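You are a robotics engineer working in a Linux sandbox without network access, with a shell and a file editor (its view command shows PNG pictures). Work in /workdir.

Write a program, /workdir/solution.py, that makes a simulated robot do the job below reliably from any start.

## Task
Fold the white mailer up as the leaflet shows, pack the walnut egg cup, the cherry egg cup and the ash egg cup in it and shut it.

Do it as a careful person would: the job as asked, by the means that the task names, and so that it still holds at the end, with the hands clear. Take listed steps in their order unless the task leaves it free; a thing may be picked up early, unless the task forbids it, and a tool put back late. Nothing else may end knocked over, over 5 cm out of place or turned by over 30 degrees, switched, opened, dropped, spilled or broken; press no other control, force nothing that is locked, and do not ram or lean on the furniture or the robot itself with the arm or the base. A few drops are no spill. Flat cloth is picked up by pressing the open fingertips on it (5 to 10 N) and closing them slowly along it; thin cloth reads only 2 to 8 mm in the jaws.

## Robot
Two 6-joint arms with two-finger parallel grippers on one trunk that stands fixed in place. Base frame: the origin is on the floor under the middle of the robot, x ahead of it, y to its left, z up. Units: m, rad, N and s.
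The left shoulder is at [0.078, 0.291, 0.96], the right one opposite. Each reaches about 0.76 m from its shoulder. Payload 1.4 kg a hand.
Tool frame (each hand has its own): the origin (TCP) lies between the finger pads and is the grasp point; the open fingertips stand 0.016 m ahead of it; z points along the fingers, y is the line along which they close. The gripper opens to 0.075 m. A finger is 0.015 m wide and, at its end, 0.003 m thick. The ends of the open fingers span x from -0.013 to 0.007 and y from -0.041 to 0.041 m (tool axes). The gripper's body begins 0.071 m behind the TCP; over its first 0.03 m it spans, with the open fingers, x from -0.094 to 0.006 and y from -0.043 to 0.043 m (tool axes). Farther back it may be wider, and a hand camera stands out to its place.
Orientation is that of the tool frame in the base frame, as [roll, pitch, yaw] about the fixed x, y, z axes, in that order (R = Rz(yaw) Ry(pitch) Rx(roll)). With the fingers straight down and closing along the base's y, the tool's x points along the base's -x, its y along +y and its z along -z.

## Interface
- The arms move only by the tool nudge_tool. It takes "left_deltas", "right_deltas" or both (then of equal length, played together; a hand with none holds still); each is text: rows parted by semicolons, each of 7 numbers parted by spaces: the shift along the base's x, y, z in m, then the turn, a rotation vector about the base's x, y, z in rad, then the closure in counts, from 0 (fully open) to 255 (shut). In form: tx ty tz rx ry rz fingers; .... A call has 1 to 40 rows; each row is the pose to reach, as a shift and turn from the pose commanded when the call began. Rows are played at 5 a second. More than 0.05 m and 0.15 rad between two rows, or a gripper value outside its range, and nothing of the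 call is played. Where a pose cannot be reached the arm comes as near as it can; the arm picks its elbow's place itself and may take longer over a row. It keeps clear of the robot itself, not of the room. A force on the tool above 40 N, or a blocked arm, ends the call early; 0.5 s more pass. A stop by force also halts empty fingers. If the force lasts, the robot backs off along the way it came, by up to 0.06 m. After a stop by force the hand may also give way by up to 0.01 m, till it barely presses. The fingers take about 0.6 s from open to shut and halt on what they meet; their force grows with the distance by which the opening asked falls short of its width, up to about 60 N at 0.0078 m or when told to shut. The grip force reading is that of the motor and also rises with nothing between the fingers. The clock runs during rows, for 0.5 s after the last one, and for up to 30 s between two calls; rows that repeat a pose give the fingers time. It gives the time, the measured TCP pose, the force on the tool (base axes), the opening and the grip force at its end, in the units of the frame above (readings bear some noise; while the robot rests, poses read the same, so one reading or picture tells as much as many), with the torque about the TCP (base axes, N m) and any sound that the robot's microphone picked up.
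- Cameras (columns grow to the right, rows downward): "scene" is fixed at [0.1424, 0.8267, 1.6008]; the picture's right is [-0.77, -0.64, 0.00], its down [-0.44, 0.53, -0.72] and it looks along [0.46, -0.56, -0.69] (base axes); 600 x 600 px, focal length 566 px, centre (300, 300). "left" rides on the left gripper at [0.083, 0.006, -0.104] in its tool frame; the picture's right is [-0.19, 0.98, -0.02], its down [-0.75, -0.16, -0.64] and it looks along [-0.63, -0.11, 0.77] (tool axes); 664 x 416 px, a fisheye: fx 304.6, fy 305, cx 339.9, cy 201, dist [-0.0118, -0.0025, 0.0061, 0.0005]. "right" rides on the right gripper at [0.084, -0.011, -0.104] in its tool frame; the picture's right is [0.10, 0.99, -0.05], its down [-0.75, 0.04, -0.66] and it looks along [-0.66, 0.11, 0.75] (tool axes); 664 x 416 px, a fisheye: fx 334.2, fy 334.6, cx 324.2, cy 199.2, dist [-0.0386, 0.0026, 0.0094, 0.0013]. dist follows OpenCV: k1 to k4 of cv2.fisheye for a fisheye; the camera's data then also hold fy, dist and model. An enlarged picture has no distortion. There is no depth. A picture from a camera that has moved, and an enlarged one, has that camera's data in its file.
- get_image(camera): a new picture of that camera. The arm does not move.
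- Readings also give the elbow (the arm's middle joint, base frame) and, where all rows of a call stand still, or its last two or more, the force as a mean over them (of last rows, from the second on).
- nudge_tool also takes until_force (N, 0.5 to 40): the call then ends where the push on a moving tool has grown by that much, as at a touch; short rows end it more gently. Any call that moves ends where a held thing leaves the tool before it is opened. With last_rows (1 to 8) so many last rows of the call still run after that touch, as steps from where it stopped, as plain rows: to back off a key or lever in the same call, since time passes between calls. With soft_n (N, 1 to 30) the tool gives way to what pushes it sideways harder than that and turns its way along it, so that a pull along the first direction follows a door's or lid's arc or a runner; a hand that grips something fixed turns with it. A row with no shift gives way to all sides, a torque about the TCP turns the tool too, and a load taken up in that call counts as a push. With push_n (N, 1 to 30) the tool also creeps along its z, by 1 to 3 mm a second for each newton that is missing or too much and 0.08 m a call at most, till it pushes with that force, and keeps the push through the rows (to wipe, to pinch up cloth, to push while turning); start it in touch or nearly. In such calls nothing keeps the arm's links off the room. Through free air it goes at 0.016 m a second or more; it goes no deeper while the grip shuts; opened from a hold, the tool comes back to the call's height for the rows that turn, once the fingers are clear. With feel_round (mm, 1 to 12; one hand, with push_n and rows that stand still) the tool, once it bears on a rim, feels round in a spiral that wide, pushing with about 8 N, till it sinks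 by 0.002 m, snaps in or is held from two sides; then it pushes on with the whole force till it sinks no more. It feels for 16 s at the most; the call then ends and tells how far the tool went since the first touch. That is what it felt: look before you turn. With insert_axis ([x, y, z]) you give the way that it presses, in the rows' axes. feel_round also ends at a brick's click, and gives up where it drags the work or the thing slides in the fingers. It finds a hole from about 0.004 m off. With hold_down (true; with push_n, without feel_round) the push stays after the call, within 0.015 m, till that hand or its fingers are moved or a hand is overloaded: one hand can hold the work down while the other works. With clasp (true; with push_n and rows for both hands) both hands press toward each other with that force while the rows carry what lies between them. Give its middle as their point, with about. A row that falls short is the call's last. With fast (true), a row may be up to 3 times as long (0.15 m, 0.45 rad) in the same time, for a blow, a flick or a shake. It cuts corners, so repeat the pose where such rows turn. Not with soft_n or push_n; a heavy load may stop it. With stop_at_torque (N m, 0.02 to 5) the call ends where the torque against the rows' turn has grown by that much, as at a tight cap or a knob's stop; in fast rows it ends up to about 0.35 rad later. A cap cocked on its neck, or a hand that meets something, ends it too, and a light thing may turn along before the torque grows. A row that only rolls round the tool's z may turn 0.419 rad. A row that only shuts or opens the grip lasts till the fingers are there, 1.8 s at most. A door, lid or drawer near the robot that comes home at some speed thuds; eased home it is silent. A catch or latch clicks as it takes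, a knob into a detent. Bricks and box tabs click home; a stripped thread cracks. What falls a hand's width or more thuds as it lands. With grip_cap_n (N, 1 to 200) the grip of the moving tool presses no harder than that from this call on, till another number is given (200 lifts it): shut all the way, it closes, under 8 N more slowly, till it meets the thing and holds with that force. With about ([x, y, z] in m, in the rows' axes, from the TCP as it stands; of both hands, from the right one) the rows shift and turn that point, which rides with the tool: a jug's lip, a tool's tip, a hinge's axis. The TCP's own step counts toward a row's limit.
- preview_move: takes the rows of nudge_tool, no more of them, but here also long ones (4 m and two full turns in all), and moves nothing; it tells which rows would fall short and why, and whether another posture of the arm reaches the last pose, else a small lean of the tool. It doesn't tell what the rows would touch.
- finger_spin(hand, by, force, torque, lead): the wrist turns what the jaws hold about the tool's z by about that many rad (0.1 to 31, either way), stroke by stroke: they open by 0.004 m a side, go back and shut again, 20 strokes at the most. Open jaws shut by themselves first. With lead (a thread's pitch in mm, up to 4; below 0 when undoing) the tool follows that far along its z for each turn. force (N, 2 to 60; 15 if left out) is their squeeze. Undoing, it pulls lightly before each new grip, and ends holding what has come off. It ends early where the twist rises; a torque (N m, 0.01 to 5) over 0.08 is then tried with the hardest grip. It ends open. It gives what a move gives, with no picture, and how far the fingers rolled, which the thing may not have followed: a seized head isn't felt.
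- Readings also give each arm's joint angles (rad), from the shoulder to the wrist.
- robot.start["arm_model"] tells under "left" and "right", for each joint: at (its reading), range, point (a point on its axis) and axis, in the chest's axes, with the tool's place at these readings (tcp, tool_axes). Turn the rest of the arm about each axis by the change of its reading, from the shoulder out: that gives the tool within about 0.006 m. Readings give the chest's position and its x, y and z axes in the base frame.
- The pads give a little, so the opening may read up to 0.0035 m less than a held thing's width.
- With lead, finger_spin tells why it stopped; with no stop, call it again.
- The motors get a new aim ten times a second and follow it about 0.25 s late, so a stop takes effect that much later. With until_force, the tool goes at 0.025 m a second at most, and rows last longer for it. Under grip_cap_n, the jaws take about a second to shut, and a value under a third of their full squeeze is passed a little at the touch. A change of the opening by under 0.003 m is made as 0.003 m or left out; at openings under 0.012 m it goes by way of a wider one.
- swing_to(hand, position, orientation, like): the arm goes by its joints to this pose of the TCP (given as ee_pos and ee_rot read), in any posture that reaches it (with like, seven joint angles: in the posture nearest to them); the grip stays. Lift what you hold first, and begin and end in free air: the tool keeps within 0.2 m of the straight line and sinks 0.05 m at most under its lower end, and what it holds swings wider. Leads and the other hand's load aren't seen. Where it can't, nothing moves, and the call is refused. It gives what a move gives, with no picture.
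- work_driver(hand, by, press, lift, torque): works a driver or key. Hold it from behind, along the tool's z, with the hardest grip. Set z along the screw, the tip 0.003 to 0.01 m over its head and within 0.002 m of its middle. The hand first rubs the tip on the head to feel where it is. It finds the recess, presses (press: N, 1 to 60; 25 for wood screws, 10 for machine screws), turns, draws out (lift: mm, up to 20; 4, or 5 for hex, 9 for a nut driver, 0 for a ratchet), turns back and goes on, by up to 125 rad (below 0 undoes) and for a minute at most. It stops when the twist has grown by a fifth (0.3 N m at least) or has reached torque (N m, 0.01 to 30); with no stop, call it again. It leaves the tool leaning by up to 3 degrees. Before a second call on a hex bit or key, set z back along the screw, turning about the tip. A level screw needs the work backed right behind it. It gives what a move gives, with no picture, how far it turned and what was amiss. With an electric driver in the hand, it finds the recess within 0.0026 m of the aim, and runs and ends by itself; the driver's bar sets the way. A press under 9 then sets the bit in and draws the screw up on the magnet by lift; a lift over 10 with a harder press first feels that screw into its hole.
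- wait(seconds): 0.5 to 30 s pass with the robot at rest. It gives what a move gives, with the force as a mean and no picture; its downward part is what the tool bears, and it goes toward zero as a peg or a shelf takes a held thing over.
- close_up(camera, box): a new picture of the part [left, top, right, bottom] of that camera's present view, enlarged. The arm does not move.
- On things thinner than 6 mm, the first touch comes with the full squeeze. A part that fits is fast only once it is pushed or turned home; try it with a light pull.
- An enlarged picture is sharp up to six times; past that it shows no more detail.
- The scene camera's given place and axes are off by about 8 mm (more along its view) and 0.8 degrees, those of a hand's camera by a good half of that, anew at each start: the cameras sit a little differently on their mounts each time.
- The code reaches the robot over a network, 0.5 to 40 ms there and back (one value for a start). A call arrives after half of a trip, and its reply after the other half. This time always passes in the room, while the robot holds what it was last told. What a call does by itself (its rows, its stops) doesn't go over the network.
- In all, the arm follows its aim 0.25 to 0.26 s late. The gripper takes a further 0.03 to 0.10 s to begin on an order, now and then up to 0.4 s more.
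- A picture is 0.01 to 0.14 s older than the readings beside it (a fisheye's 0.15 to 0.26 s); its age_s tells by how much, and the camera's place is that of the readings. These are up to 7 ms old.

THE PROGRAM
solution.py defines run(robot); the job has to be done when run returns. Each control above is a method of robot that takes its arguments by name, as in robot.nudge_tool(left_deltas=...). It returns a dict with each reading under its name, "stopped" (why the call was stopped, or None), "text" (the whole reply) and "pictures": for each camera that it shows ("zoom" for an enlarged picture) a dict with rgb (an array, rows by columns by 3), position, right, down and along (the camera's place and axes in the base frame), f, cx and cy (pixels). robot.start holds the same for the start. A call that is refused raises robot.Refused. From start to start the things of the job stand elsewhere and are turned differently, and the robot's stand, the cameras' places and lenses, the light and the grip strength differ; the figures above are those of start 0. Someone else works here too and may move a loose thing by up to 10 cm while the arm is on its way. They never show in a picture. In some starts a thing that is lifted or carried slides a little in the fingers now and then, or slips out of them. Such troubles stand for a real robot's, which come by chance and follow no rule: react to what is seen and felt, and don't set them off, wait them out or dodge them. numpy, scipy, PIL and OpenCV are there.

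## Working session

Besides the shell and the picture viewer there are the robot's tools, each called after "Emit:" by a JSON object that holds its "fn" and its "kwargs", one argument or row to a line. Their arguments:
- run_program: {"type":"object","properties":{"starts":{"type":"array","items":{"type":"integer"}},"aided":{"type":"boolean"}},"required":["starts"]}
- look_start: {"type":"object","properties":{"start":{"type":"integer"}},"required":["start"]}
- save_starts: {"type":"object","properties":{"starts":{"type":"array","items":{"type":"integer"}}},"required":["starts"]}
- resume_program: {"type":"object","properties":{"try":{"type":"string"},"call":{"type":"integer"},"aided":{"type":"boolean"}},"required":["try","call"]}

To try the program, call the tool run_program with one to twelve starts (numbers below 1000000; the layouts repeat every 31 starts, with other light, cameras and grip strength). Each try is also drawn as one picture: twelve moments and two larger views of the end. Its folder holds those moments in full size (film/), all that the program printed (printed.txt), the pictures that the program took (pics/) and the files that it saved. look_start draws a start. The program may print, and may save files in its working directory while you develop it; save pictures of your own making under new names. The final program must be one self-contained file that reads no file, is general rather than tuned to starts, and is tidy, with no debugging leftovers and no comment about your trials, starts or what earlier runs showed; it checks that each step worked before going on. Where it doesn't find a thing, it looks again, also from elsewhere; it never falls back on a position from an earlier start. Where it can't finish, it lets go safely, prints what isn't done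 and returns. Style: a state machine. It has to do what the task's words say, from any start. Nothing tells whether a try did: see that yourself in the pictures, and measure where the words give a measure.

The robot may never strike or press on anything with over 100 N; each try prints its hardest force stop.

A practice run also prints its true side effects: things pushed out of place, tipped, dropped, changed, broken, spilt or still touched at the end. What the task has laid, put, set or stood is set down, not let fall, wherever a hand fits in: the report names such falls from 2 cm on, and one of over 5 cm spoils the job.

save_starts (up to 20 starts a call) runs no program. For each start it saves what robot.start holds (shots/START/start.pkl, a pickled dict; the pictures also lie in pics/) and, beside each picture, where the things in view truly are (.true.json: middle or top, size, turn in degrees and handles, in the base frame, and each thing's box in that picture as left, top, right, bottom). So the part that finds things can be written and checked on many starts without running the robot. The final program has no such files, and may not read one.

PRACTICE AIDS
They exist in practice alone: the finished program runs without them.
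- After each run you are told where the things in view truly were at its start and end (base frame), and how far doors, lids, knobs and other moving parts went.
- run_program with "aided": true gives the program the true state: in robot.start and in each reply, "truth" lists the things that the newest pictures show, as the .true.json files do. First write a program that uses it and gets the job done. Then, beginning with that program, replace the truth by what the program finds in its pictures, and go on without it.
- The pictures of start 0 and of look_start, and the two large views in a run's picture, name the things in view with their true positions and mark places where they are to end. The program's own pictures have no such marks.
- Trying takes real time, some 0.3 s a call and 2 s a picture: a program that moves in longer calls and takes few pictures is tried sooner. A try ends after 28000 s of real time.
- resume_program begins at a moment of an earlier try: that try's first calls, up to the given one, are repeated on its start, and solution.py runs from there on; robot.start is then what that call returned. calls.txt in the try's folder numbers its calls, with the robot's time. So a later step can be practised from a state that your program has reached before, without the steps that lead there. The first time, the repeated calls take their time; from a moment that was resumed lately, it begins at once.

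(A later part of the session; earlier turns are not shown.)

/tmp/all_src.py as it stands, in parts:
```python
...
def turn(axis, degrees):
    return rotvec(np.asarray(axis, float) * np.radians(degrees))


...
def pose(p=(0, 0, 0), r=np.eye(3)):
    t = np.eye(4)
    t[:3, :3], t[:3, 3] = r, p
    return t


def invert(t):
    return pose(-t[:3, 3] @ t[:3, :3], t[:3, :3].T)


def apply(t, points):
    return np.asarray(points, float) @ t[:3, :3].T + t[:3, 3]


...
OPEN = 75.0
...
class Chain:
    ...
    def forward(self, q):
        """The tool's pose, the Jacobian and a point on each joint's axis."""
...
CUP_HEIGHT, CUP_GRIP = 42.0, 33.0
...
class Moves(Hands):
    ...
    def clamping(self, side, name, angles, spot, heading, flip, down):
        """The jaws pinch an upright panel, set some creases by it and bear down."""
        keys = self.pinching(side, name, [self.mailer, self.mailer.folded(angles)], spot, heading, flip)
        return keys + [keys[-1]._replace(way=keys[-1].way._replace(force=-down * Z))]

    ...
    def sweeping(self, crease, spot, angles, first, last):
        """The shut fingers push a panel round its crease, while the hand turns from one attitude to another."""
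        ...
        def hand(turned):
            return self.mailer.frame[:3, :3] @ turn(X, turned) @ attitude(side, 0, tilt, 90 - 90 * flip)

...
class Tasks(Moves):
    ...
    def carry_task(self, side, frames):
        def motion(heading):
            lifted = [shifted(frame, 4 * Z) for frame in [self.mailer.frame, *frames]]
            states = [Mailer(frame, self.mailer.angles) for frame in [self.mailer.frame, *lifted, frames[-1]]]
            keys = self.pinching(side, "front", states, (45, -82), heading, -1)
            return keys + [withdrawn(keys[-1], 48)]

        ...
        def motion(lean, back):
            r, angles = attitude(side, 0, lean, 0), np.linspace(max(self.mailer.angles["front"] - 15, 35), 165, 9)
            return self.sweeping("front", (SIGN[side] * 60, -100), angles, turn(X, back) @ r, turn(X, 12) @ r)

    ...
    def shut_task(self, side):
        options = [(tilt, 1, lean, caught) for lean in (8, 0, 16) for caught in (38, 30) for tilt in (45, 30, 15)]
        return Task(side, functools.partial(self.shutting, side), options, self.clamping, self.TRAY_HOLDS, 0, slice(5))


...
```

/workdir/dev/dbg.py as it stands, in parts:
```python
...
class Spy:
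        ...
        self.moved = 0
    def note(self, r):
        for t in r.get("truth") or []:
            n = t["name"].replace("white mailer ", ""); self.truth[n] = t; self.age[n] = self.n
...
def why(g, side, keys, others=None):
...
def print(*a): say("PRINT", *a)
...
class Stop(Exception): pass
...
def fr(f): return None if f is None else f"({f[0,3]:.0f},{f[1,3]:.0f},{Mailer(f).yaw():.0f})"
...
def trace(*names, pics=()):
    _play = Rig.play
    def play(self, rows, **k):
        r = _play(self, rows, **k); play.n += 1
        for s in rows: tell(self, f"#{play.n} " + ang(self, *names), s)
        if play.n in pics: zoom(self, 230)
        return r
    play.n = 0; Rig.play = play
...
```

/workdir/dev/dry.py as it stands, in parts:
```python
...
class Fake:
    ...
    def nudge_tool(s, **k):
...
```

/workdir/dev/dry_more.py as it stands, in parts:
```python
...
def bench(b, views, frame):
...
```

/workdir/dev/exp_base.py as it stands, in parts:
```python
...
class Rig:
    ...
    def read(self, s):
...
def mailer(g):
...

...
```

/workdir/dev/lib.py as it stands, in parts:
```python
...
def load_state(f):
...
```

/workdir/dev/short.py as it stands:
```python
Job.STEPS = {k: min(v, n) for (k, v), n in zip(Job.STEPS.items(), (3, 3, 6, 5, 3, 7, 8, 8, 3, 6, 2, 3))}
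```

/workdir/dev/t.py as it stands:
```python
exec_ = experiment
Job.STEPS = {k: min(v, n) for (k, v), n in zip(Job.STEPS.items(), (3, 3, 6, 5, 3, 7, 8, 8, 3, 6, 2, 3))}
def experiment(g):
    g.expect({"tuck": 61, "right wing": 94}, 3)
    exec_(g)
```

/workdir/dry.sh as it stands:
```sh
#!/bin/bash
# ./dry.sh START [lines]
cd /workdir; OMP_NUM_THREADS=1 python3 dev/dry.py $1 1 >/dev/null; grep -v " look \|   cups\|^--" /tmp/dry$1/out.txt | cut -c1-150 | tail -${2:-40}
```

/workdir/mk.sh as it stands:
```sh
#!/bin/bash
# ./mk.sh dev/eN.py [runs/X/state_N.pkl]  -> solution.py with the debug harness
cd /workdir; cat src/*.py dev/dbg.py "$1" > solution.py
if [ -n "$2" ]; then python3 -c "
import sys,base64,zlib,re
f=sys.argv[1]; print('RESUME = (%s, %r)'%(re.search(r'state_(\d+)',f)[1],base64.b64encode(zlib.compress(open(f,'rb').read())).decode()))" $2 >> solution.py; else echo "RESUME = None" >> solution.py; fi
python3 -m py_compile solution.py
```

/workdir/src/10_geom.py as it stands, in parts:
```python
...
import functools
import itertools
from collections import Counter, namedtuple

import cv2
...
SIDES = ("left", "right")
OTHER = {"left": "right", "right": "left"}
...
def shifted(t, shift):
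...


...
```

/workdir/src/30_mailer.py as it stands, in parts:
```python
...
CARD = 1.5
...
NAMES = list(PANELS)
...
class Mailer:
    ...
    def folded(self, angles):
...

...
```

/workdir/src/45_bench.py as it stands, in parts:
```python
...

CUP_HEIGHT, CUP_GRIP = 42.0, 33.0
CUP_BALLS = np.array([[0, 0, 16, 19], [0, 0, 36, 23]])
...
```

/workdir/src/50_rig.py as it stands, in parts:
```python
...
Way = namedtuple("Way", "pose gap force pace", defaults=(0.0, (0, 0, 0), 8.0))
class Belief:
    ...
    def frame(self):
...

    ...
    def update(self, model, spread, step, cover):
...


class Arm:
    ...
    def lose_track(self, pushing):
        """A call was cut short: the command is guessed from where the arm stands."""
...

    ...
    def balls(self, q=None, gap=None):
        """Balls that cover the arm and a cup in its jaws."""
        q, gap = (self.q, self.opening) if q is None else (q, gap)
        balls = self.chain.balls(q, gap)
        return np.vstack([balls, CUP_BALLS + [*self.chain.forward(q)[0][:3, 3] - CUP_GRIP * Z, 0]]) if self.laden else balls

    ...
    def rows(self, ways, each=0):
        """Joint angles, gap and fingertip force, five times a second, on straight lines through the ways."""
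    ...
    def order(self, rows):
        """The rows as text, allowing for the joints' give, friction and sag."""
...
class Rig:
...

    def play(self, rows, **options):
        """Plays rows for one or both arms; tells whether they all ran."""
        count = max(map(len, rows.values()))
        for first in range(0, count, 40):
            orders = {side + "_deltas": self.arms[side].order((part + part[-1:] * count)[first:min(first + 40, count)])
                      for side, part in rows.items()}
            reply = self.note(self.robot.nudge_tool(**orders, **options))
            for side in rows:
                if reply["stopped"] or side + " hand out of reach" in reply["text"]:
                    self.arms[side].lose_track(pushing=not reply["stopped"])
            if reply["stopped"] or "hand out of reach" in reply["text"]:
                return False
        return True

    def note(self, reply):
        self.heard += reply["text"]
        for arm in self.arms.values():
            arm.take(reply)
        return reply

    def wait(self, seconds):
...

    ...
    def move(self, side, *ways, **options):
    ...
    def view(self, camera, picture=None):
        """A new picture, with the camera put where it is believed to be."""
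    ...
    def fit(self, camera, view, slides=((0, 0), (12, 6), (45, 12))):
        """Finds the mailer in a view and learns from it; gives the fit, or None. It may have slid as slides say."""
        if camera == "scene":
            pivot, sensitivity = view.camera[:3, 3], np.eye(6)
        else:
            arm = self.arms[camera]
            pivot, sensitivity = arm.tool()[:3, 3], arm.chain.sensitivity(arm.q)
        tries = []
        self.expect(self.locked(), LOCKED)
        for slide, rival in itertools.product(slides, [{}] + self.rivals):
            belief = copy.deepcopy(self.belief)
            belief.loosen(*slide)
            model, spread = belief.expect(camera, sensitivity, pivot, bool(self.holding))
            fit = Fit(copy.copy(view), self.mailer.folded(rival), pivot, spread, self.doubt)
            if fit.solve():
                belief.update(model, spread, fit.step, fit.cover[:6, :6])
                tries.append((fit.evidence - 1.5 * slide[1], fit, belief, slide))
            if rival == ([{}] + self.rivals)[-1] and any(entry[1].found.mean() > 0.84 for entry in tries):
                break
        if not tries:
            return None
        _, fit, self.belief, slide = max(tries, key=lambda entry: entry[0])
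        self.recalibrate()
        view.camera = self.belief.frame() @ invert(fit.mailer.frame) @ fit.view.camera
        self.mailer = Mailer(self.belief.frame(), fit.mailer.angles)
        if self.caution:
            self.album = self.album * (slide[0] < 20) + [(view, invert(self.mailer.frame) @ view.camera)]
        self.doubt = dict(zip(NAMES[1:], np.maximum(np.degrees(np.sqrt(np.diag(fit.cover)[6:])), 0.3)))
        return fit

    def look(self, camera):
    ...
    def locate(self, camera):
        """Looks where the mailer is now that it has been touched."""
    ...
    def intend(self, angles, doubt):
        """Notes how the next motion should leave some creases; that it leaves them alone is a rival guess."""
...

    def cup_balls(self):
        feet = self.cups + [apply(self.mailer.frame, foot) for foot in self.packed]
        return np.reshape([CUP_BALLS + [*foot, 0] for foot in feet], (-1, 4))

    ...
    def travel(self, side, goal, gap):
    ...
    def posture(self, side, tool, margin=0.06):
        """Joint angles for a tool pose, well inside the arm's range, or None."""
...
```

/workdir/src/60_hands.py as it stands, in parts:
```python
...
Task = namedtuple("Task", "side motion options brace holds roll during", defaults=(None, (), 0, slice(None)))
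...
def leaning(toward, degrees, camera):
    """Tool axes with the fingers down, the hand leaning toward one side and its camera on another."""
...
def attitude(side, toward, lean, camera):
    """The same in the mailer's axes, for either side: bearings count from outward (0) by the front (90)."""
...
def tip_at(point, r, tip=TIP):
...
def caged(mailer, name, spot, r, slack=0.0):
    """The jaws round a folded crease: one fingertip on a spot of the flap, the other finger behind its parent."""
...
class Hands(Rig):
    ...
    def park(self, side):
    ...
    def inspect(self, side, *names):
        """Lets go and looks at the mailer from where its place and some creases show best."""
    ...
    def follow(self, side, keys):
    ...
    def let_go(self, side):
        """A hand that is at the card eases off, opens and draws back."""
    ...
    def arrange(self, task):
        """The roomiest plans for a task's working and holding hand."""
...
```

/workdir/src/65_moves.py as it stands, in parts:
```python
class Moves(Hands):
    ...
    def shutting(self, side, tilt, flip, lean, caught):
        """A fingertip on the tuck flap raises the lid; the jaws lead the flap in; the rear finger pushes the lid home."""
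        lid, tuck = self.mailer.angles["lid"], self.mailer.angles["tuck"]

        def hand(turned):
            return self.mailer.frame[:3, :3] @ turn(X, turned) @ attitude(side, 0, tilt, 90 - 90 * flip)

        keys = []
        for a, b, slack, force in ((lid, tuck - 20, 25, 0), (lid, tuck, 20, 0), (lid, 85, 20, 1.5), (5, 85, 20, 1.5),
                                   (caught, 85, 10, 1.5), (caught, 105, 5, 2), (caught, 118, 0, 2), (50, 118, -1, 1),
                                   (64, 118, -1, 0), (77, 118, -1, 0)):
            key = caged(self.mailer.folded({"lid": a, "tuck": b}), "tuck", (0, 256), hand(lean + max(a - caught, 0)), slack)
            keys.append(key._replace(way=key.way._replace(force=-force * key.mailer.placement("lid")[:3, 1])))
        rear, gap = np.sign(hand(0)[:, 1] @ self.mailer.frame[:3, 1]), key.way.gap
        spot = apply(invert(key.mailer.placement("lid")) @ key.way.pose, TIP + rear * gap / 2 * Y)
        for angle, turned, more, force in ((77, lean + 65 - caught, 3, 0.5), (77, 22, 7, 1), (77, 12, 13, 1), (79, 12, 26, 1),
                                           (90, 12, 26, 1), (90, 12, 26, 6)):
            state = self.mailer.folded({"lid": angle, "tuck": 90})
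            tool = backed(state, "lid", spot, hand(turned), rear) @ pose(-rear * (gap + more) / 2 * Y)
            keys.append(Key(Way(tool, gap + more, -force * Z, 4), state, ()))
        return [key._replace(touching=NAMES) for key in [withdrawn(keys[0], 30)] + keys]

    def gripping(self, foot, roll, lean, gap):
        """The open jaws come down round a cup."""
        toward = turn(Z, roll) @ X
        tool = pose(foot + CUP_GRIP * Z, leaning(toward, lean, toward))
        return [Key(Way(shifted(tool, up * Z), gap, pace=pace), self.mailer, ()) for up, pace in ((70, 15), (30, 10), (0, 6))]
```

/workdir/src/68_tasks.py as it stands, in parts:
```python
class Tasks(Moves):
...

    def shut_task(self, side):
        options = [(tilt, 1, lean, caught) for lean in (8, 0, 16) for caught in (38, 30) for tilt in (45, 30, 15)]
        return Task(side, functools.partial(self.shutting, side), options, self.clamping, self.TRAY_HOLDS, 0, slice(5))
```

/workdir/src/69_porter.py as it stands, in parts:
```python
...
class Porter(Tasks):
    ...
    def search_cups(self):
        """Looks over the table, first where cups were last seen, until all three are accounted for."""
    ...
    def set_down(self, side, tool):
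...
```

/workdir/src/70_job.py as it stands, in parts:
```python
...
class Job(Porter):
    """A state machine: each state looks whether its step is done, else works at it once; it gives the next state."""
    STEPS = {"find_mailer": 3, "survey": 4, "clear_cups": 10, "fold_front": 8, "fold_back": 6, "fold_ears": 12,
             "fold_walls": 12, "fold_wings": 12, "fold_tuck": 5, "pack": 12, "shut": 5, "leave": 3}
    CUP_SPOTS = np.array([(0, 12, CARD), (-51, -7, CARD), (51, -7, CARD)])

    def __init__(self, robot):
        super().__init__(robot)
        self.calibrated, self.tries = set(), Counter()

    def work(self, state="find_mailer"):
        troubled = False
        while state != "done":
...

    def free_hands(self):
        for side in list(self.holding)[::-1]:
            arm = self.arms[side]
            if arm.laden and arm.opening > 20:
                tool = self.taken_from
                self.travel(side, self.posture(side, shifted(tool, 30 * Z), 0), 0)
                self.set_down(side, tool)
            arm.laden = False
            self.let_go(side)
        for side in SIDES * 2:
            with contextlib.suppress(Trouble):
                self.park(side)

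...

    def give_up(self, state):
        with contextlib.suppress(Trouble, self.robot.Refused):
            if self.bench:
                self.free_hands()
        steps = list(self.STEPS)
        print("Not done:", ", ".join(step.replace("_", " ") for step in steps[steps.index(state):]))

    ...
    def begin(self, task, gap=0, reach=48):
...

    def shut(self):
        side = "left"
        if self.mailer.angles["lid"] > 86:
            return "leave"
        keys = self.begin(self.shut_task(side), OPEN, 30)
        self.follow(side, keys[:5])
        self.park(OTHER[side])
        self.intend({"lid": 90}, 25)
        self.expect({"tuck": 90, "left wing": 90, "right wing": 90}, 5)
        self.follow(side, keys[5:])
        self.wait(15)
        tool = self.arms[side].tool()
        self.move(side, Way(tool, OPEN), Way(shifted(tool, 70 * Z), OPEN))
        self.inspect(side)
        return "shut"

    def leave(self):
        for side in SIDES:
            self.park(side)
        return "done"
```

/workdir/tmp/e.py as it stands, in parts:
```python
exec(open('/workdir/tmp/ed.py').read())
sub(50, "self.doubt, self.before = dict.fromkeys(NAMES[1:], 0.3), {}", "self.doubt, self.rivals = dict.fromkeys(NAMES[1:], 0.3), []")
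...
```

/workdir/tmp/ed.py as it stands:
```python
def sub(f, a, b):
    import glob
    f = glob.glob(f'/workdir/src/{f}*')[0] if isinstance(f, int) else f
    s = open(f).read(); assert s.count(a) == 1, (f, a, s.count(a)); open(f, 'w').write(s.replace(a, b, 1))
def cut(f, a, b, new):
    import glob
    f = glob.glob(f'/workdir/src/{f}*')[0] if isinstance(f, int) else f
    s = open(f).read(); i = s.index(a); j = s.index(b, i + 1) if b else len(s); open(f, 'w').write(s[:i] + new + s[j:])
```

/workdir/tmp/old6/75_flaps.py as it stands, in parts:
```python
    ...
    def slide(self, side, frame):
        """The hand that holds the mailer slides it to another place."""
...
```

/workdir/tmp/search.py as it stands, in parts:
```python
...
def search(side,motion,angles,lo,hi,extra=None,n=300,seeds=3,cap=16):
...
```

```bash
cd /workdir && grep -a "move_cup\|cups" runs/057_start7/out.txt | cut -c1-150 | head -12; cat > tmp/p1.py <<'E'
exec(open('dev/lib.py').read())
g = load_state('runs/057_start7/state_396.pkl')
print(fr(g.mailer.frame), g.packed, [apply(invert(pose([381,38,749], turn(Z,-85))), [*p, 749]) for p in ((376,-17),(369,82),(387,38))])
t = g.shut_task('left')
print(why(g, 'left', t.motion(*t.options[0])))
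for h in t.holds: print(h, why(g, 'right', g.clamping('right', *h)))
t = g.carry_task('right', [g.mailer.frame])
for o in t.options: print(o, why(g, 'right', t.motion(*o)))
E
OMP_NUM_THREADS=1 python3 tmp/p1.py; python3 tmp/mont.py tmp/m.png 2 0.8 $(ls runs/057_start7/c3*.jpg | tail -4)
```

```text
   cups 364 [0.86, 0.25]
   cups 373 [0.78]
  move_cup -> [[397, -485], [3, 13]] true [ 396 -485  770] [ 473 -400  770] [387  38 772] 27s
   cups 375 [0.84]
   cups 384 [0.81, 0.21]
  move_cup -> [[397, -485], [3, 13], [-51, -11]] true [ 396 -485  770] [369  82 772] [387  38 772] 25s
   cups 387 [0.81, 0.16, 0.15]
   cups 396 [0.78, 0.23]
  move_cup -> [[3, 13], [-51, -11], [51, -12]] true [376 -17 772] [369  82 772] [387  38 772] 24s
  search_cups [] true [376 -17 772] [369  82 772] [387  38 772] edge 285,4.5 0s
(375,38,-85) [array([ 2.59, 13.04, -1.27]), array([-51.29, -10.74,  -1.35]), array([ 50.56, -11.98,  -1.34])] [array([54.35, -9.77,  0.  ]), array([-44.88,  -8.12,   0.  ]), array([0.52, 5.98, 0.  ])]
card 49, card 25, card 28, card 34, card 46, card 44, card 36, card 31, card 30, card 30, plat 12, cups 29, cups 30, cups 30, cups 28, cups 20, cups 20
('front', {'front': 94}, (45, -95), 135, -1, 7) card 9, cups 2, card 8, card 8, card 8, card 8
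('front', {'front': 94}, (35, -95), 145, -1, 7) card 6, cups 1, card 5, card 6, card 6, card 6
('front', {'front': 94}, (45, -95), 125, -1, 7) card 17, cups 2, cups 13, card 15, card 15, card 15
(110,) cups 20, cups 0, cups 11, cups 18, cups 19, cups 19, cups 18, card 22
(125,) card 9, cups 1, card 9, card 9, card 9, card 9, card 9, card 9
(140,) card -2, card -4, card -4, card -4, card -4, card -4, card -4, card -2
(90,) cups 20, cups 0, cups 11, cups 18, cups 19, cups 19, cups 18, cups 35
```

View /workdir/tmp/m.png

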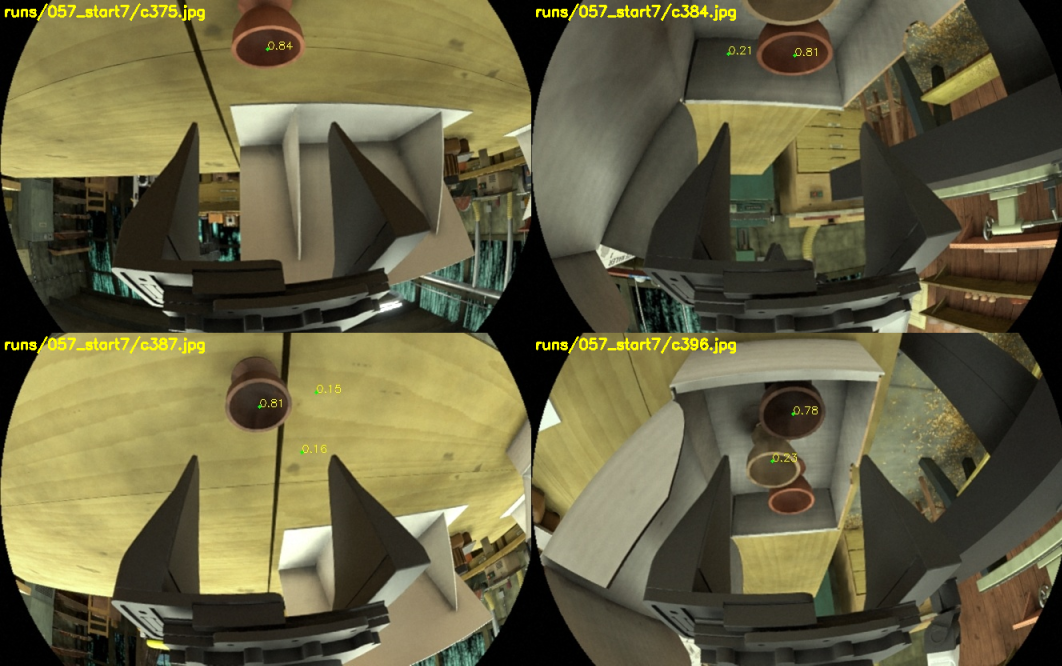

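```bash
cd /workdir && cat > tmp/e1.py <<'E'
exec(open('tmp/ed.py').read())
sub(45, "CUP_HEIGHT, CUP_GRIP = 42.0, 33.0", "CUP_HEIGHT, CUP_GRIP, PAD = 43.0, 33.0, np.array([-6.0, 0, 0])")
sub(50, "[*self.chain.forward(q)[0][:3, 3] - CUP_GRIP * Z, 0]", "[*apply(self.chain.forward(q)[0], PAD) - CUP_GRIP * Z, 0]")
sub(65, "tool = pose(foot + CUP_GRIP * Z, leaning(toward, lean, toward))", "tool = tip_at(foot + CUP_GRIP * Z, leaning(toward, lean, toward), PAD)")
sub(50, "    def cup_balls(self):\n        feet = self.cups + [apply(self.mailer.frame, foot) for foot in self.packed]",
 '    def cup_balls(self):\n        """Balls round the cups; none once all are safe in the mailer."""\n        feet = self.cups + [apply(self.mailer.frame, foot) for foot in self.packed if len(self.packed) < 3]')
sub(50, """        if self.caution:
            self.album = self.album * (slide[0] < 20) + [(view, invert(self.mailer.frame) @ view.camera)]
""", """        if self.caution:
            self.album = self.album * (slide[0] < 20) + [(view, invert(self.mailer.frame) @ view.camera)]
        else:
            self.bench.height = self.mailer.frame[2, 3]
""")
sub(70, "(0, 12, CARD), (-51, -7, CARD), (51, -7, CARD)", "(0, 12, CARD), (-51, -6, CARD), (51, -6, CARD)")
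E
python3 tmp/e1.py; ./mk.sh dev/t.py runs/056_start7/state_360.pkl; ./dry.sh - 8;  ./mk.sh dev/short.py runs/057_start7/state_396.pkl; ./dry.sh - 4
```

```text
  move_cup -> [[397, -485], [0, 7]] true  0s
  move_cup -> [[397, -485], [0, 7], [-45, -5]] true  1s
  move_cup -> [[0, 7], [-45, -5], [57, -5]] true  0s
=== MARK shut t=0 real=2 call 397
=== MARK leave t=0 real=3 call 414
PRINT The mailer is folded, packed and shut.
=== MARK end call 415
=== MARK leave t=0 real=1 call 413
PRINT The mailer is folded, packed and shut.
=== MARK end call 414
```

Emit:
{"fn": "resume_program", "kwargs": {
  "try": "057_start7",
  "call": 396,
  "aided": true
}}

```text
start 7: the program ran to its end; ended at 1399 s after 17 calls; force stops 0; side effects: none; picture: runs/058_start7/film.png
truly, at the start (base frame, m): white mailer middle [0.395, 0.164, 0.749], turned -96.0 degrees; walnut egg cup middle [0.434, -0.081, 0.77], turned -41.0 degrees; white mailer inside top [0.399, 0.163, 0.75], turned -96.0 degrees; cherry egg cup middle [0.482, -0.319, 0.77], turned 6.0 degrees; ash egg cup middle [0.45, -0.255, 0.77], turned 99.0 degrees; white mailer right front ear middle [0.299, 0.059, 0.749], turned to -0.0 degrees (shut 90.0, open 0.0); white mailer front wall middle [0.31, 0.172, 0.749], turned to 0.0 degrees (shut 90.0, open 0.0); white mailer right outer wall middle [0.382, 0.046, 0.749], turned to 0.0 degrees (shut 90.0, open 0.0); white mailer right wall top middle [0.379, 0.017, 0.749], turned to 0.0 degrees (shut 90.0, open 0.0); white mailer right inner wall middle [0.376, -0.012, 0.749], turned to 0.0 degrees (shut 90.0, open 0.0); white mailer right back ear middle [0.466, 0.041, 0.749], turned to 0.0 degrees (shut 90.0, open 0.0); white mailer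 back wall middle [0.48, 0.155, 0.749], turned to -0.0 degrees (shut 90.0, open 0.0); white mailer left front ear middle [0.323, 0.286, 0.749], turned to -0.0 degrees (shut 90.0, open 0.0); white mailer left outer wall middle [0.407, 0.281, 0.749], turned to 0.0 degrees (shut 90.0, open 0.0); white mailer left wall top middle [0.41, 0.31, 0.749], turned to 0.0 degrees (shut 90.0, open 0.0); white mailer left back ear middle [0.49, 0.268, 0.749], turned to 0.0 degrees (shut 90.0, open 0.0)
truly, at the end (base frame, m): white mailer middle [0.394, 0.106, 0.749], turned -97.0 degrees; walnut egg cup middle [0.376, 0.052, 0.772], turned 44.0 degrees; white mailer inside top [0.398, 0.105, 0.75], turned -97.0 degrees; cherry egg cup middle [0.39, 0.152, 0.772], turned 114.0 degrees; ash egg cup middle [0.4, 0.104, 0.772], turned 91.0 degrees; mailer leaflet middle [0.626, 0.558, 0.88], turned -85.0 degrees; white mailer left lid wing middle [0.437, 0.189, 0.86], turned to 73.2 degrees (shut 90.0, open 0.0); white mailer left wall top middle [0.406, 0.194, 0.803], turned to 87.2 degrees (shut 90.0, open 0.0); white mailer left outer wall middle [0.406, 0.196, 0.776], turned to 89.5 degrees (shut 90.0, open 0.0); white mailer left inner wall middle [0.405, 0.191, 0.777], turned to 92.0 degrees (shut 90.0, open 0.0)
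truly, parts that move: white mailer right front ear turns from 90 (shut) to 0 (open) degrees: -0 at the start, -0 to -0 on the way, -0 at the end; white mailer front wall turns from 90 (shut) to 0 (open) degrees: 0 at the start, 0 to 91.4 on the way, 90.6 at the end; white mailer right outer wall turns from 90 (shut) to 0 (open) degrees: 0 at the start, 0 to 89.5 on the way, 89.5 at the end; white mailer right wall top turns from 90 (shut) to 0 (open) degrees: 0 at the start, 0 to 87.8 on the way, 87.7 at the end; white mailer right inner wall turns from 90 (shut) to 0 (open) degrees: 0 at the start, 0 to 91.5 on the way, 91.5 at the end; white mailer right back ear turns from 90 (shut) to 0 (open) degrees: 0 at the start, 0 to 89.5 on the way, 89.5 at the end; white mailer back wall turns from 90 (shut) to 0 (open) degrees: -0 at the start, -0 to 91.4 on the way, 90.6 at the end; white mailer left front ear turns from 90 (shut) to 0 (open) degrees: -0 at the start, -0 to 89.5 on the way, 89.5 at the end
```

```bash
cd /workdir && python3 log.py 058_start7 "" 2500
```

```text
398r @381,38,-85;  !! 405 row 25 (left hand): LEFT; 
PRINT shut: the left hand was stopped; 410r lid=6/-30 tuck=66/90 lw=73/90 rw=94/90 @394,106,-97; 412r lid=6/10;  search_cups [] edge 285,4.5; 
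PRINT shut: there is no place for the next fold; 
PRINT Not done: shut, leave; 
# end call 413;
```

```bash
cd /workdir && cut -c1-260 runs/058_start7/out.txt; sed -n '397,408p' runs/058_start7/calls.txt | cut -c1-200; ls runs/058_start7/film | head -20; python3 tmp/mont.py tmp/m.png 2 0.8 runs/058_start7/v{398r,40*,410r,412r}.jpg
```

```text
-- shut 396
[398] look r 0.86x426 0.1s box=[381  38 749],-85,0 est=[374.9  38.  750.2],-85.2 
[401] look l 0.88x240 0.1s box=[384  40 749],-85,0 est=[379.7  38.6 750.7],-84.7 
   !! 405 stopped in row 25 (left hand): the held thing left the tool; the commanded pose is now the measured one
PRINT shut: the left hand was stopped
[410] look r 0.95x105 3.6s box=[394 106 749],-97,0 est=[371.1  99.1 750.9],-97.2  lid=6/-30~25 tuck=66/90~5 lw=73/90~5 rw=94/90~5
[412] look r 0.84x356 5.3s box=[394 106 749],-97,0 est=[383.5 103.7 751. ],-96.8  lid=6/10 tuck=66/90~2 lw=73/90~5 rw=94/90~5
  search_cups [] true [376  52 772] [390 152 772] [400 104 772] edge 285,4.5 0s
-- shut 412
  best_place -3 None 2s
PRINT shut: there is no place for the next fold
PRINT Not done: shut, leave
=== MARK end call 413
397 1325.5 s nudge_tool
398 1325.5 s get_image
399 1330.4 s nudge_tool
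400 1337.2 s nudge_tool
401 1337.2 s get_image
402 1343.9 s nudge_tool
403 1346.8 s nudge_tool
404 1354.8 s nudge_tool
405 1360.1 s nudge_tool
406 1362.0 s nudge_tool
407 1369.8 s nudge_tool
408 1370.5 s swing_to
00_1219s.png
01_1219s.png
02_1287s.png
03_1287s.png
04_1287s.png
05_1287s.png
06_1360s.png
07_1360s.png
08_1360s.png
09_1360s.png
10_1399s.png
11_1399s.png
```

View /workdir/tmp/m.png

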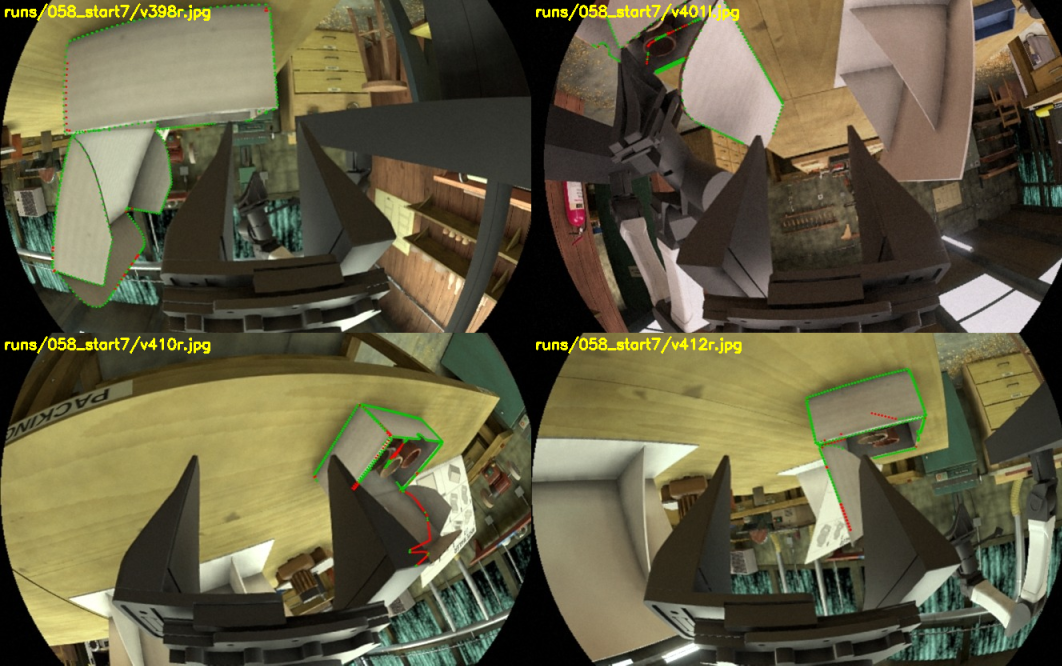

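```bash
cd /workdir && cat > tmp/e1.py <<'E'
exec(open('tmp/ed.py').read())
cut(50, "    def play(self", "    def note(self", '''    def play(self, rows, **options):
        """Plays rows for one or both arms; tells whether they all ran. Card that slides out of the jaws doesn't end them."""
        count, first = max(map(len, rows.values())), 0
        while first < count:
            orders = {side + "_deltas": self.arms[side].order((part + part[-1:] * count)[first:min(first + 40, count)])
                      for side, part in rows.items()}
            reply = self.note(self.robot.nudge_tool(**orders, **options))
            for side in rows:
                if reply["stopped"] or side + " hand out of reach" in reply["text"]:
                    self.arms[side].lose_track(pushing=not reply["stopped"])
            slid = re.search(r"row (\\d+).*held thing left", reply["text"])
            if slid and not any(arm.laden for arm in self.arms.values()):
                first += int(slid[1])
            elif reply["stopped"] or "hand out of reach" in reply["text"]:
                return False
            else:
                first += 40
        return True

''')
cut(70, "    def free_hands(self", "    def give_up", '''    def free_hands(self, look=False):
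        for side in list(self.holding)[::-1]:
            arm = self.arms[side]
            if arm.laden and arm.opening > 20:
                self.travel(side, self.posture(side, shifted(self.taken_from, 30 * Z), 0), 0)
                self.set_down(side, self.taken_from)
            arm.laden = False
            self.let_go(side)
        if look:
            self.locate("scene")
        for side in SIDES * 2:
            with contextlib.suppress(Trouble):
                self.park(side)

    def recover(self):
        self.doubt.update(dict.fromkeys(set().union(*self.rivals), 25))
        if self.bench:
            self.free_hands(look=not self.caution)
        if not self.caution:
            self.inspect("right")
            self.search_cups()

''')
cut(70, "    def shut(self", "    def leave", '''    def shut(self):
        side, angles = "left", self.mailer.angles
        if angles["lid"] > 87:
            return "leave"
        if angles["lid"] > 70:
            keys = self.begin(self.lid_task(side))
        elif min(angles["left wing"], angles["right wing"]) < 84:
            return "fold_wings"
        else:
            keys = self.begin(self.shut_task(side), OPEN, 30)
            self.follow(side, keys[:5])
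            self.park(OTHER[side])
            keys = keys[5:]
        self.intend(dict.fromkeys(("lid", "tuck", "left wing", "right wing"), 90), 4)
        self.doubt["lid"] = 25
        self.follow(side, keys)
        self.wait(15)
        tool, gap = self.arms[side].tool(), self.arms[side].gap
        self.move(side, Way(tool, gap), Way(shifted(tool, 70 * Z), gap))
        self.inspect(side)
        return "shut"

''')
sub(68, "    def shut_task(self", '''    def lid_task(self, side):
        def motion(lean):
            r = attitude(side, 0, lean, 90)
            keys = self.sweeping("lid", (0, 205), np.linspace(self.mailer.angles["lid"] - 5, 90, 3), r, r)
            return [key._replace(touching=NAMES) for key in keys + [keys[-1]._replace(way=keys[-1].way._replace(force=-7 * Z))]]

        return Task(side, motion, [(15,), (30,)])

    def shut_task(self''')
sub(65, """            key = caged(self.mailer.folded({"lid": a, "tuck": b}), "tuck", (0, 256), hand(lean + max(a - caught, 0)), slack)""",
"""            a = max(a, lid)
            key = caged(self.mailer.folded({"lid": a, "tuck": b}), "tuck", (0, 256), hand(lean + max(a - caught, 0)), slack)""")
sub(68, """        return Task(side, functools.partial(self.shutting, side), options, self.clamping, self.TRAY_HOLDS, 0, slice(5))""",
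"""        brace = self.clamping if self.mailer.angles["lid"] < 0 else None
        return Task(side, functools.partial(self.shutting, side), options, brace, self.TRAY_HOLDS, 0, slice(5))""")
sub(10, "import itertools\n", "import itertools\nimport re\n")
E
python3 tmp/e1.py; head -22 src/10_geom.py; cat > tmp/p1.py <<'E'
exec(open('dev/lib.py').read())
g = load_state('runs/057_start7/state_396.pkl')
for lid in (-30, -10, 6, 30, 50, 68):
  for tuck in (55, 70):
    g.mailer = g.mailer.folded({'lid': lid, 'tuck': tuck}); t = g.arrange(g.shut_task('left'))
    print(lid, tuck, round(t.margin), t.work and t.work.option, end='; ')
g.mailer = g.mailer.folded({'lid': 80, 'tuck': 90}); print(g.arrange(g.lid_task('left')).margin)
E
OMP_NUM_THREADS=1 python3 tmp/p1.py; cat > dev/t.py <<'E'
Job.STEPS = {k: min(v, n) for (k, v), n in zip(Job.STEPS.items(), (3, 3, 6, 5, 3, 7, 12, 12, 5, 12, 4, 3))}
trace("lid", "tuck")
E
./mk.sh dev/t.py runs/057_start7/state_396.pkl; ./dry.sh - 3
```

```text
import contextlib
import copy
import functools
import itertools
import re
from collections import Counter, namedtuple

import cv2
import numpy as np
from scipy import ndimage, signal
from scipy.optimize import least_squares
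from scipy.spatial.transform import Rotation

# ---------------------------------------------------------------- geometry

X, Y, Z = np.eye(3)
SIDES = ("left", "right")
OTHER = {"left": "right", "right": "left"}
SIGN = {"left": -1, "right": 1}


def unit(v):
-30 55 4 (45, 1, 8, 38); -30 70 4 (45, 1, 8, 38); -10 55 4 (45, 1, 8, 38); -10 70 4 (45, 1, 8, 38); 6 55 8 (45, 1, 8, 38); 6 70 8 (45, 1, 8, 38); 30 55 8 (45, 1, 8, 38); 30 70 8 (45, 1, 8, 38); 50 55 8 (45, 1, 8, 38); 50 70 8 (45, 1, 8, 38); 68 55 8 (45, 1, 8, 38); 68 70 8 (45, 1, 8, 38); 54.709742629524854
[414] #12  l tip=[-531.1  -84.7  204.5] aim=[-531.1  -84.7  204.5] F=[0. 0. 0.] o=75 
PRINT The mailer is folded, packed and shut.
=== MARK end call 414
```

Emit:
{"fn": "resume_program", "kwargs": {
  "try": "057_start7",
  "call": 396,
  "aided": true
}}

```text
start 7: the program ran to its end; ended at 1782 s after 101 calls; force stops 0; side effects: none; picture: runs/059_start7/film.png
truly, at the start (base frame, m): white mailer middle [0.395, 0.164, 0.749], turned -96.0 degrees; walnut egg cup middle [0.434, -0.081, 0.77], turned -41.0 degrees; white mailer inside top [0.399, 0.163, 0.75], turned -96.0 degrees; cherry egg cup middle [0.482, -0.319, 0.77], turned 6.0 degrees; ash egg cup middle [0.45, -0.255, 0.77], turned 99.0 degrees; white mailer right front ear middle [0.299, 0.059, 0.749], turned to -0.0 degrees (shut 90.0, open 0.0); white mailer front wall middle [0.31, 0.172, 0.749], turned to 0.0 degrees (shut 90.0, open 0.0); white mailer right outer wall middle [0.382, 0.046, 0.749], turned to 0.0 degrees (shut 90.0, open 0.0); white mailer right wall top middle [0.379, 0.017, 0.749], turned to 0.0 degrees (shut 90.0, open 0.0); white mailer right inner wall middle [0.376, -0.012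, 0.749], turned to 0.0 degrees (shut 90.0, open 0.0); white mailer right back ear middle [0.466, 0.041, 0.749], turned to 0.0 degrees (shut 90.0, open 0.0); white mailer back wall middle [0.48, 0.155, 0.749], turned to -0.0 degrees (shut 90.0, open 0.0); white mailer left front ear middle [0.323, 0.286, 0.749], turned to -0.0 degrees (shut 90.0, open 0.0); white mailer left outer wall middle [0.407, 0.281, 0.749], turned to 0.0 degrees (shut 90.0, open 0.0); white mailer left wall top middle [0.41, 0.31, 0.749], turned to 0.0 degrees (shut 90.0, open 0.0); white mailer left back ear middle [0.49, 0.268, 0.749], turned to 0.0 degrees (shut 90.0, open 0.0)
truly, at the end (base frame, m): mailer leaflet middle [0.626, 0.558, 0.88], turned -85.0 degrees
truly, parts that move: white mailer right front ear turns from 90 (shut) to 0 (open) degrees: -0 at the start, -0 to 89.5 on the way, 89.5 at the end; white mailer front wall turns from 90 (shut) to 0 (open) degrees: 0 at the start, 0 to 91.4 on the way, 89.1 at the end; white mailer right outer wall turns from 90 (shut) to 0 (open) degrees: 0 at the start, 0 to 89.5 on the way, 89.5 at the end; white mailer right wall top turns from 90 (shut) to 0 (open) degrees: 0 at the start, 0 to 87.8 on the way, 87.7 at the end; white mailer right inner wall turns from 90 (shut) to 0 (open) degrees: 0 at the start, 0 to 91.5 on the way, 91.5 at the end; white mailer right back ear turns from 90 (shut) to 0 (open) degrees: 0 at the start, 0 to 89.5 on the way, 89.5 at the end; white mailer back wall turns from 90 (shut) to 0 (open) degrees: -0 at the start, -0 to 91.4 on the way, 91.4 at the end; white mailer left front ear turns from 90 (shut) to 0 (open) degrees: -0 at the start, -0 to 89.5 on the way, 89.5 at the end
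```

```bash
cd /workdir && cut -c1-190 runs/059_start7/out.txt | head -40
```

```text
-- shut 396
[400] #1 lid=-30 tuck=? r tip=[ 71.9 -56.7  63.1] aim=[ 71.9 -56.8  62.9] F=[-0.  1.  1.] o=36 box=[381  38 749],-85,0 
[401] look r 0.85x432 0.1s box=[381  38 749],-85,0 est=[374.4  37.5 750.4],-85.3 
[405] #2 lid=-30 tuck=? r tip=[ 35.9 -53.4  35.1] aim=[ 35.  -56.1  37.1] F=[ 2. -0.  7.] o=2 box=[384  39 749],-85,0 
[406] #3 lid=-30 tuck=61 l tip=[-22.  140.3 207.1] aim=[-22.7 140.1 207.8] F=[ 0. -0.  1.] o=47 box=[384  39 749],-85,0 
[407] look l 0.89x253 0.1s box=[384  39 749],-85,0 est=[379.5  37.2 751. ],-85.0 
[408] #4 lid=-2 tuck=100 l tip=[  0.2  44.  174.7] aim=[ -0.   43.5 176.2] F=[0. 2. 1.] o=51 box=[384  39 749],-85,0  lid=-2 tuck=100
[409] #5 lid=-2 tuck=100 r tip=[ 72.2 -56.3  62.4] aim=[ 73.9 -56.9  62.9] F=[ 0.  0. -1.] o=36 box=[384  39 749],-85,0 
[410] #6 lid=-2 tuck=100 r tip=[ 583.5 -186.7  205.1] aim=[ 583.1 -186.9  204.5] F=[-0. -0.  0.] o=36 box=[384  39 749],-85,0 
   !! 411 stopped in row 20 (left hand): the held thing left the tool; the commanded pose is now the measured one
[413] #7 lid=91 tuck=89 l tip=[ -0.7 -56.3  50.1] aim=[ -0.  -55.9  52.8] F=[0. 1. 7.] o=61 box=[375  34 749],-84,0  front=89 lid=91 tuck=89
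[415] #8 lid=91 tuck=89 l tip=[ -0.7 -55.2 119.7] aim=[ -1.2 -55.7 120.1] F=[ 0.  1. -1.] o=60 box=[375  34 749],-84,0 
[416] #9 lid=91 tuck=89 l tip=[-20.3 -57.8 142.3] aim=[-21.8 -59.7 140.5] F=[ 2.  0. -0.] o=75 box=[375  34 749],-84,0 
[417] #10 lid=91 tuck=89 l tip=[-104.6  -64.    66.6] aim=[-104.8  -64.6   67. ] F=[ 0.  0. -0.] o=75 box=[375  34 749],-84,0 
[419] look l 0.69x589 5.4s box=[375  34 749],-84,0 est=[369.6  33.1 750.1],-83.6  lid=91/90~25 tuck=89/90~4 rw=94/90~4
[420] #11 lid=91 tuck=89 l tip=[-109.    21.5   99.8] aim=[-109.6   22.2  101. ] F=[-1. -0. -1.] o=75 box=[375  34 749],-84,0 
[421] look l 0.77x490 6.5s box=[375  34 749],-84,0 est=[367.7  32.2 750. ],-84.1  rw=94/90~5
[422] #12 lid=91 tuck=89 l tip=[-88.5  21.8 140.8] aim=[-88.8  22.2 141.6] F=[ 0. -1. -1.] o=75 box=[375  34 749],-84,0 
[423] look l 0.87x522 2.5s box=[375  34 749],-84,0 est=[365.6  31.8 750. ],-84.0  rw=94/90~8
[424] #13 lid=91 tuck=89 l tip=[-131.7   20.   147.7] aim=[-132.2   19.9  148.4] F=[-0. -0.  0.] o=75 box=[375  34 749],-84,0 
[425] look l 0.78x554 7.7s box=[375  34 749],-84,0 est=[368.4  33.6 750.1],-84.0  lid=91/87 tuck=89/59 lw=90/67 rw=94/90~9
[426] #14 lid=91 tuck=89 l tip=[-63.9 -73.8 170.1] aim=[-64.3 -73.6 169.7] F=[ 0. -0.  1.] o=75 box=[375  34 749],-84,0 
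[427] look l 0.80x619 5.8s box=[375  34 749],-84,0 est=[368.1  33.5 750.1],-83.9  lid=91/93 tuck=89/59~9 lw=90/77 rw=94/90~9
PRINT shut: the mailer doesn't look as it should
[428] look s 0.81x352 2.6s box=[375  34 749],-84,0 est=[367.8  33.7 750.1],-84.8  lid=91/-5 tuck=89/46 lw=90/90~25 rw=94/94~25
[435] #15 lid=? tuck=? l tip=[-534.9  -74.8  203. ] aim=[-535.3  -75.4  204.5] F=[ 2.  1. -0.] o=75 box=[375  34 749],-84,0 
[436] #16 lid=91 tuck=89 r tip=[ 78.  -46.5 111.2] aim=[ 79.2 -47.2 114.2] F=[0. 0. 0.] o=75 box=[375  34 749],-84,0 
[437] look r FAILED 6.6s box=[375  34 749],-84,0 est=[367.8  33.7 750.1],-84.8  lid=91/-5~4 tuck=89/46~4
[438] look s FAILED 6.2s box=[375  34 749],-84,0 est=[367.8  33.7 750.1],-84.8  lid=91/-5~5 tuck=89/46~5
[439] #17 lid=91 tuck=89 r tip=[131.6 -39.1 148. ] aim=[132.8 -39.9 150. ] F=[-1.  0.  2.] o=75 box=[375  34 749],-84,0 
[440] look r 0.66x653 6.1s box=[375  34 749],-84,0 est=[368.2  32.7 750. ],-84.1  lid=91/-27 tuck=89/59
[441] #18 lid=91 tuck=89 r tip=[ 99.3 -62.9 222.8] aim=[101. -64. 225.] F=[-1.  0.  0.] o=75 box=[375  34 749],-84,0 
[442] look r FAILED 7.4s box=[375  34 749],-84,0 est=[368.2  32.7 750. ],-84.1  lid=91/-27~8 tuck=89/59~8
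[443] look s FAILED 7.5s box=[375  34 749],-84,0 est=[368.2  32.7 750. ],-84.1  lid=91/-27~8 tuck=89/59~8
[444] #19 lid=91 tuck=89 r tip=[  79.9 -122.6  144.8] aim=[  81.8 -123.5  145.6] F=[-1.  1.  0.] o=75 box=[375  34 749],-84,0 
[445] look r 0.72x800 8.5s box=[375  34 749],-84,0 est=[368.9  33.4 749.7],-83.9  lid=91/-30~9 tuck=89/60~3
[446] #20 lid=91 tuck=89 r tip=[ 55.7 -37.1 160.2] aim=[ 56.2 -37.5 161.8] F=[ 0. -0.  0.] o=75 box=[375  34 749],-84,0 
[447] look r FAILED 8.7s box=[375  34 749],-84,0 est=[368.9  33.4 749.7],-83.9  lid=91/-30~9 tuck=89/60~9
[448] look s FAILED 7.1s box=[375  34 749],-84,0 est=[368.9  33.4 749.7],-83.9  lid=91/-30~9 tuck=89/60~9
PRINT shut: the mailer doesn't look as it should
```

```bash
cd /workdir && python3 tmp/mont.py tmp/m.png 2 0.9 runs/059_start7/v{419l,421l,423l,437r}.jpg
```

```text
(no output)
```

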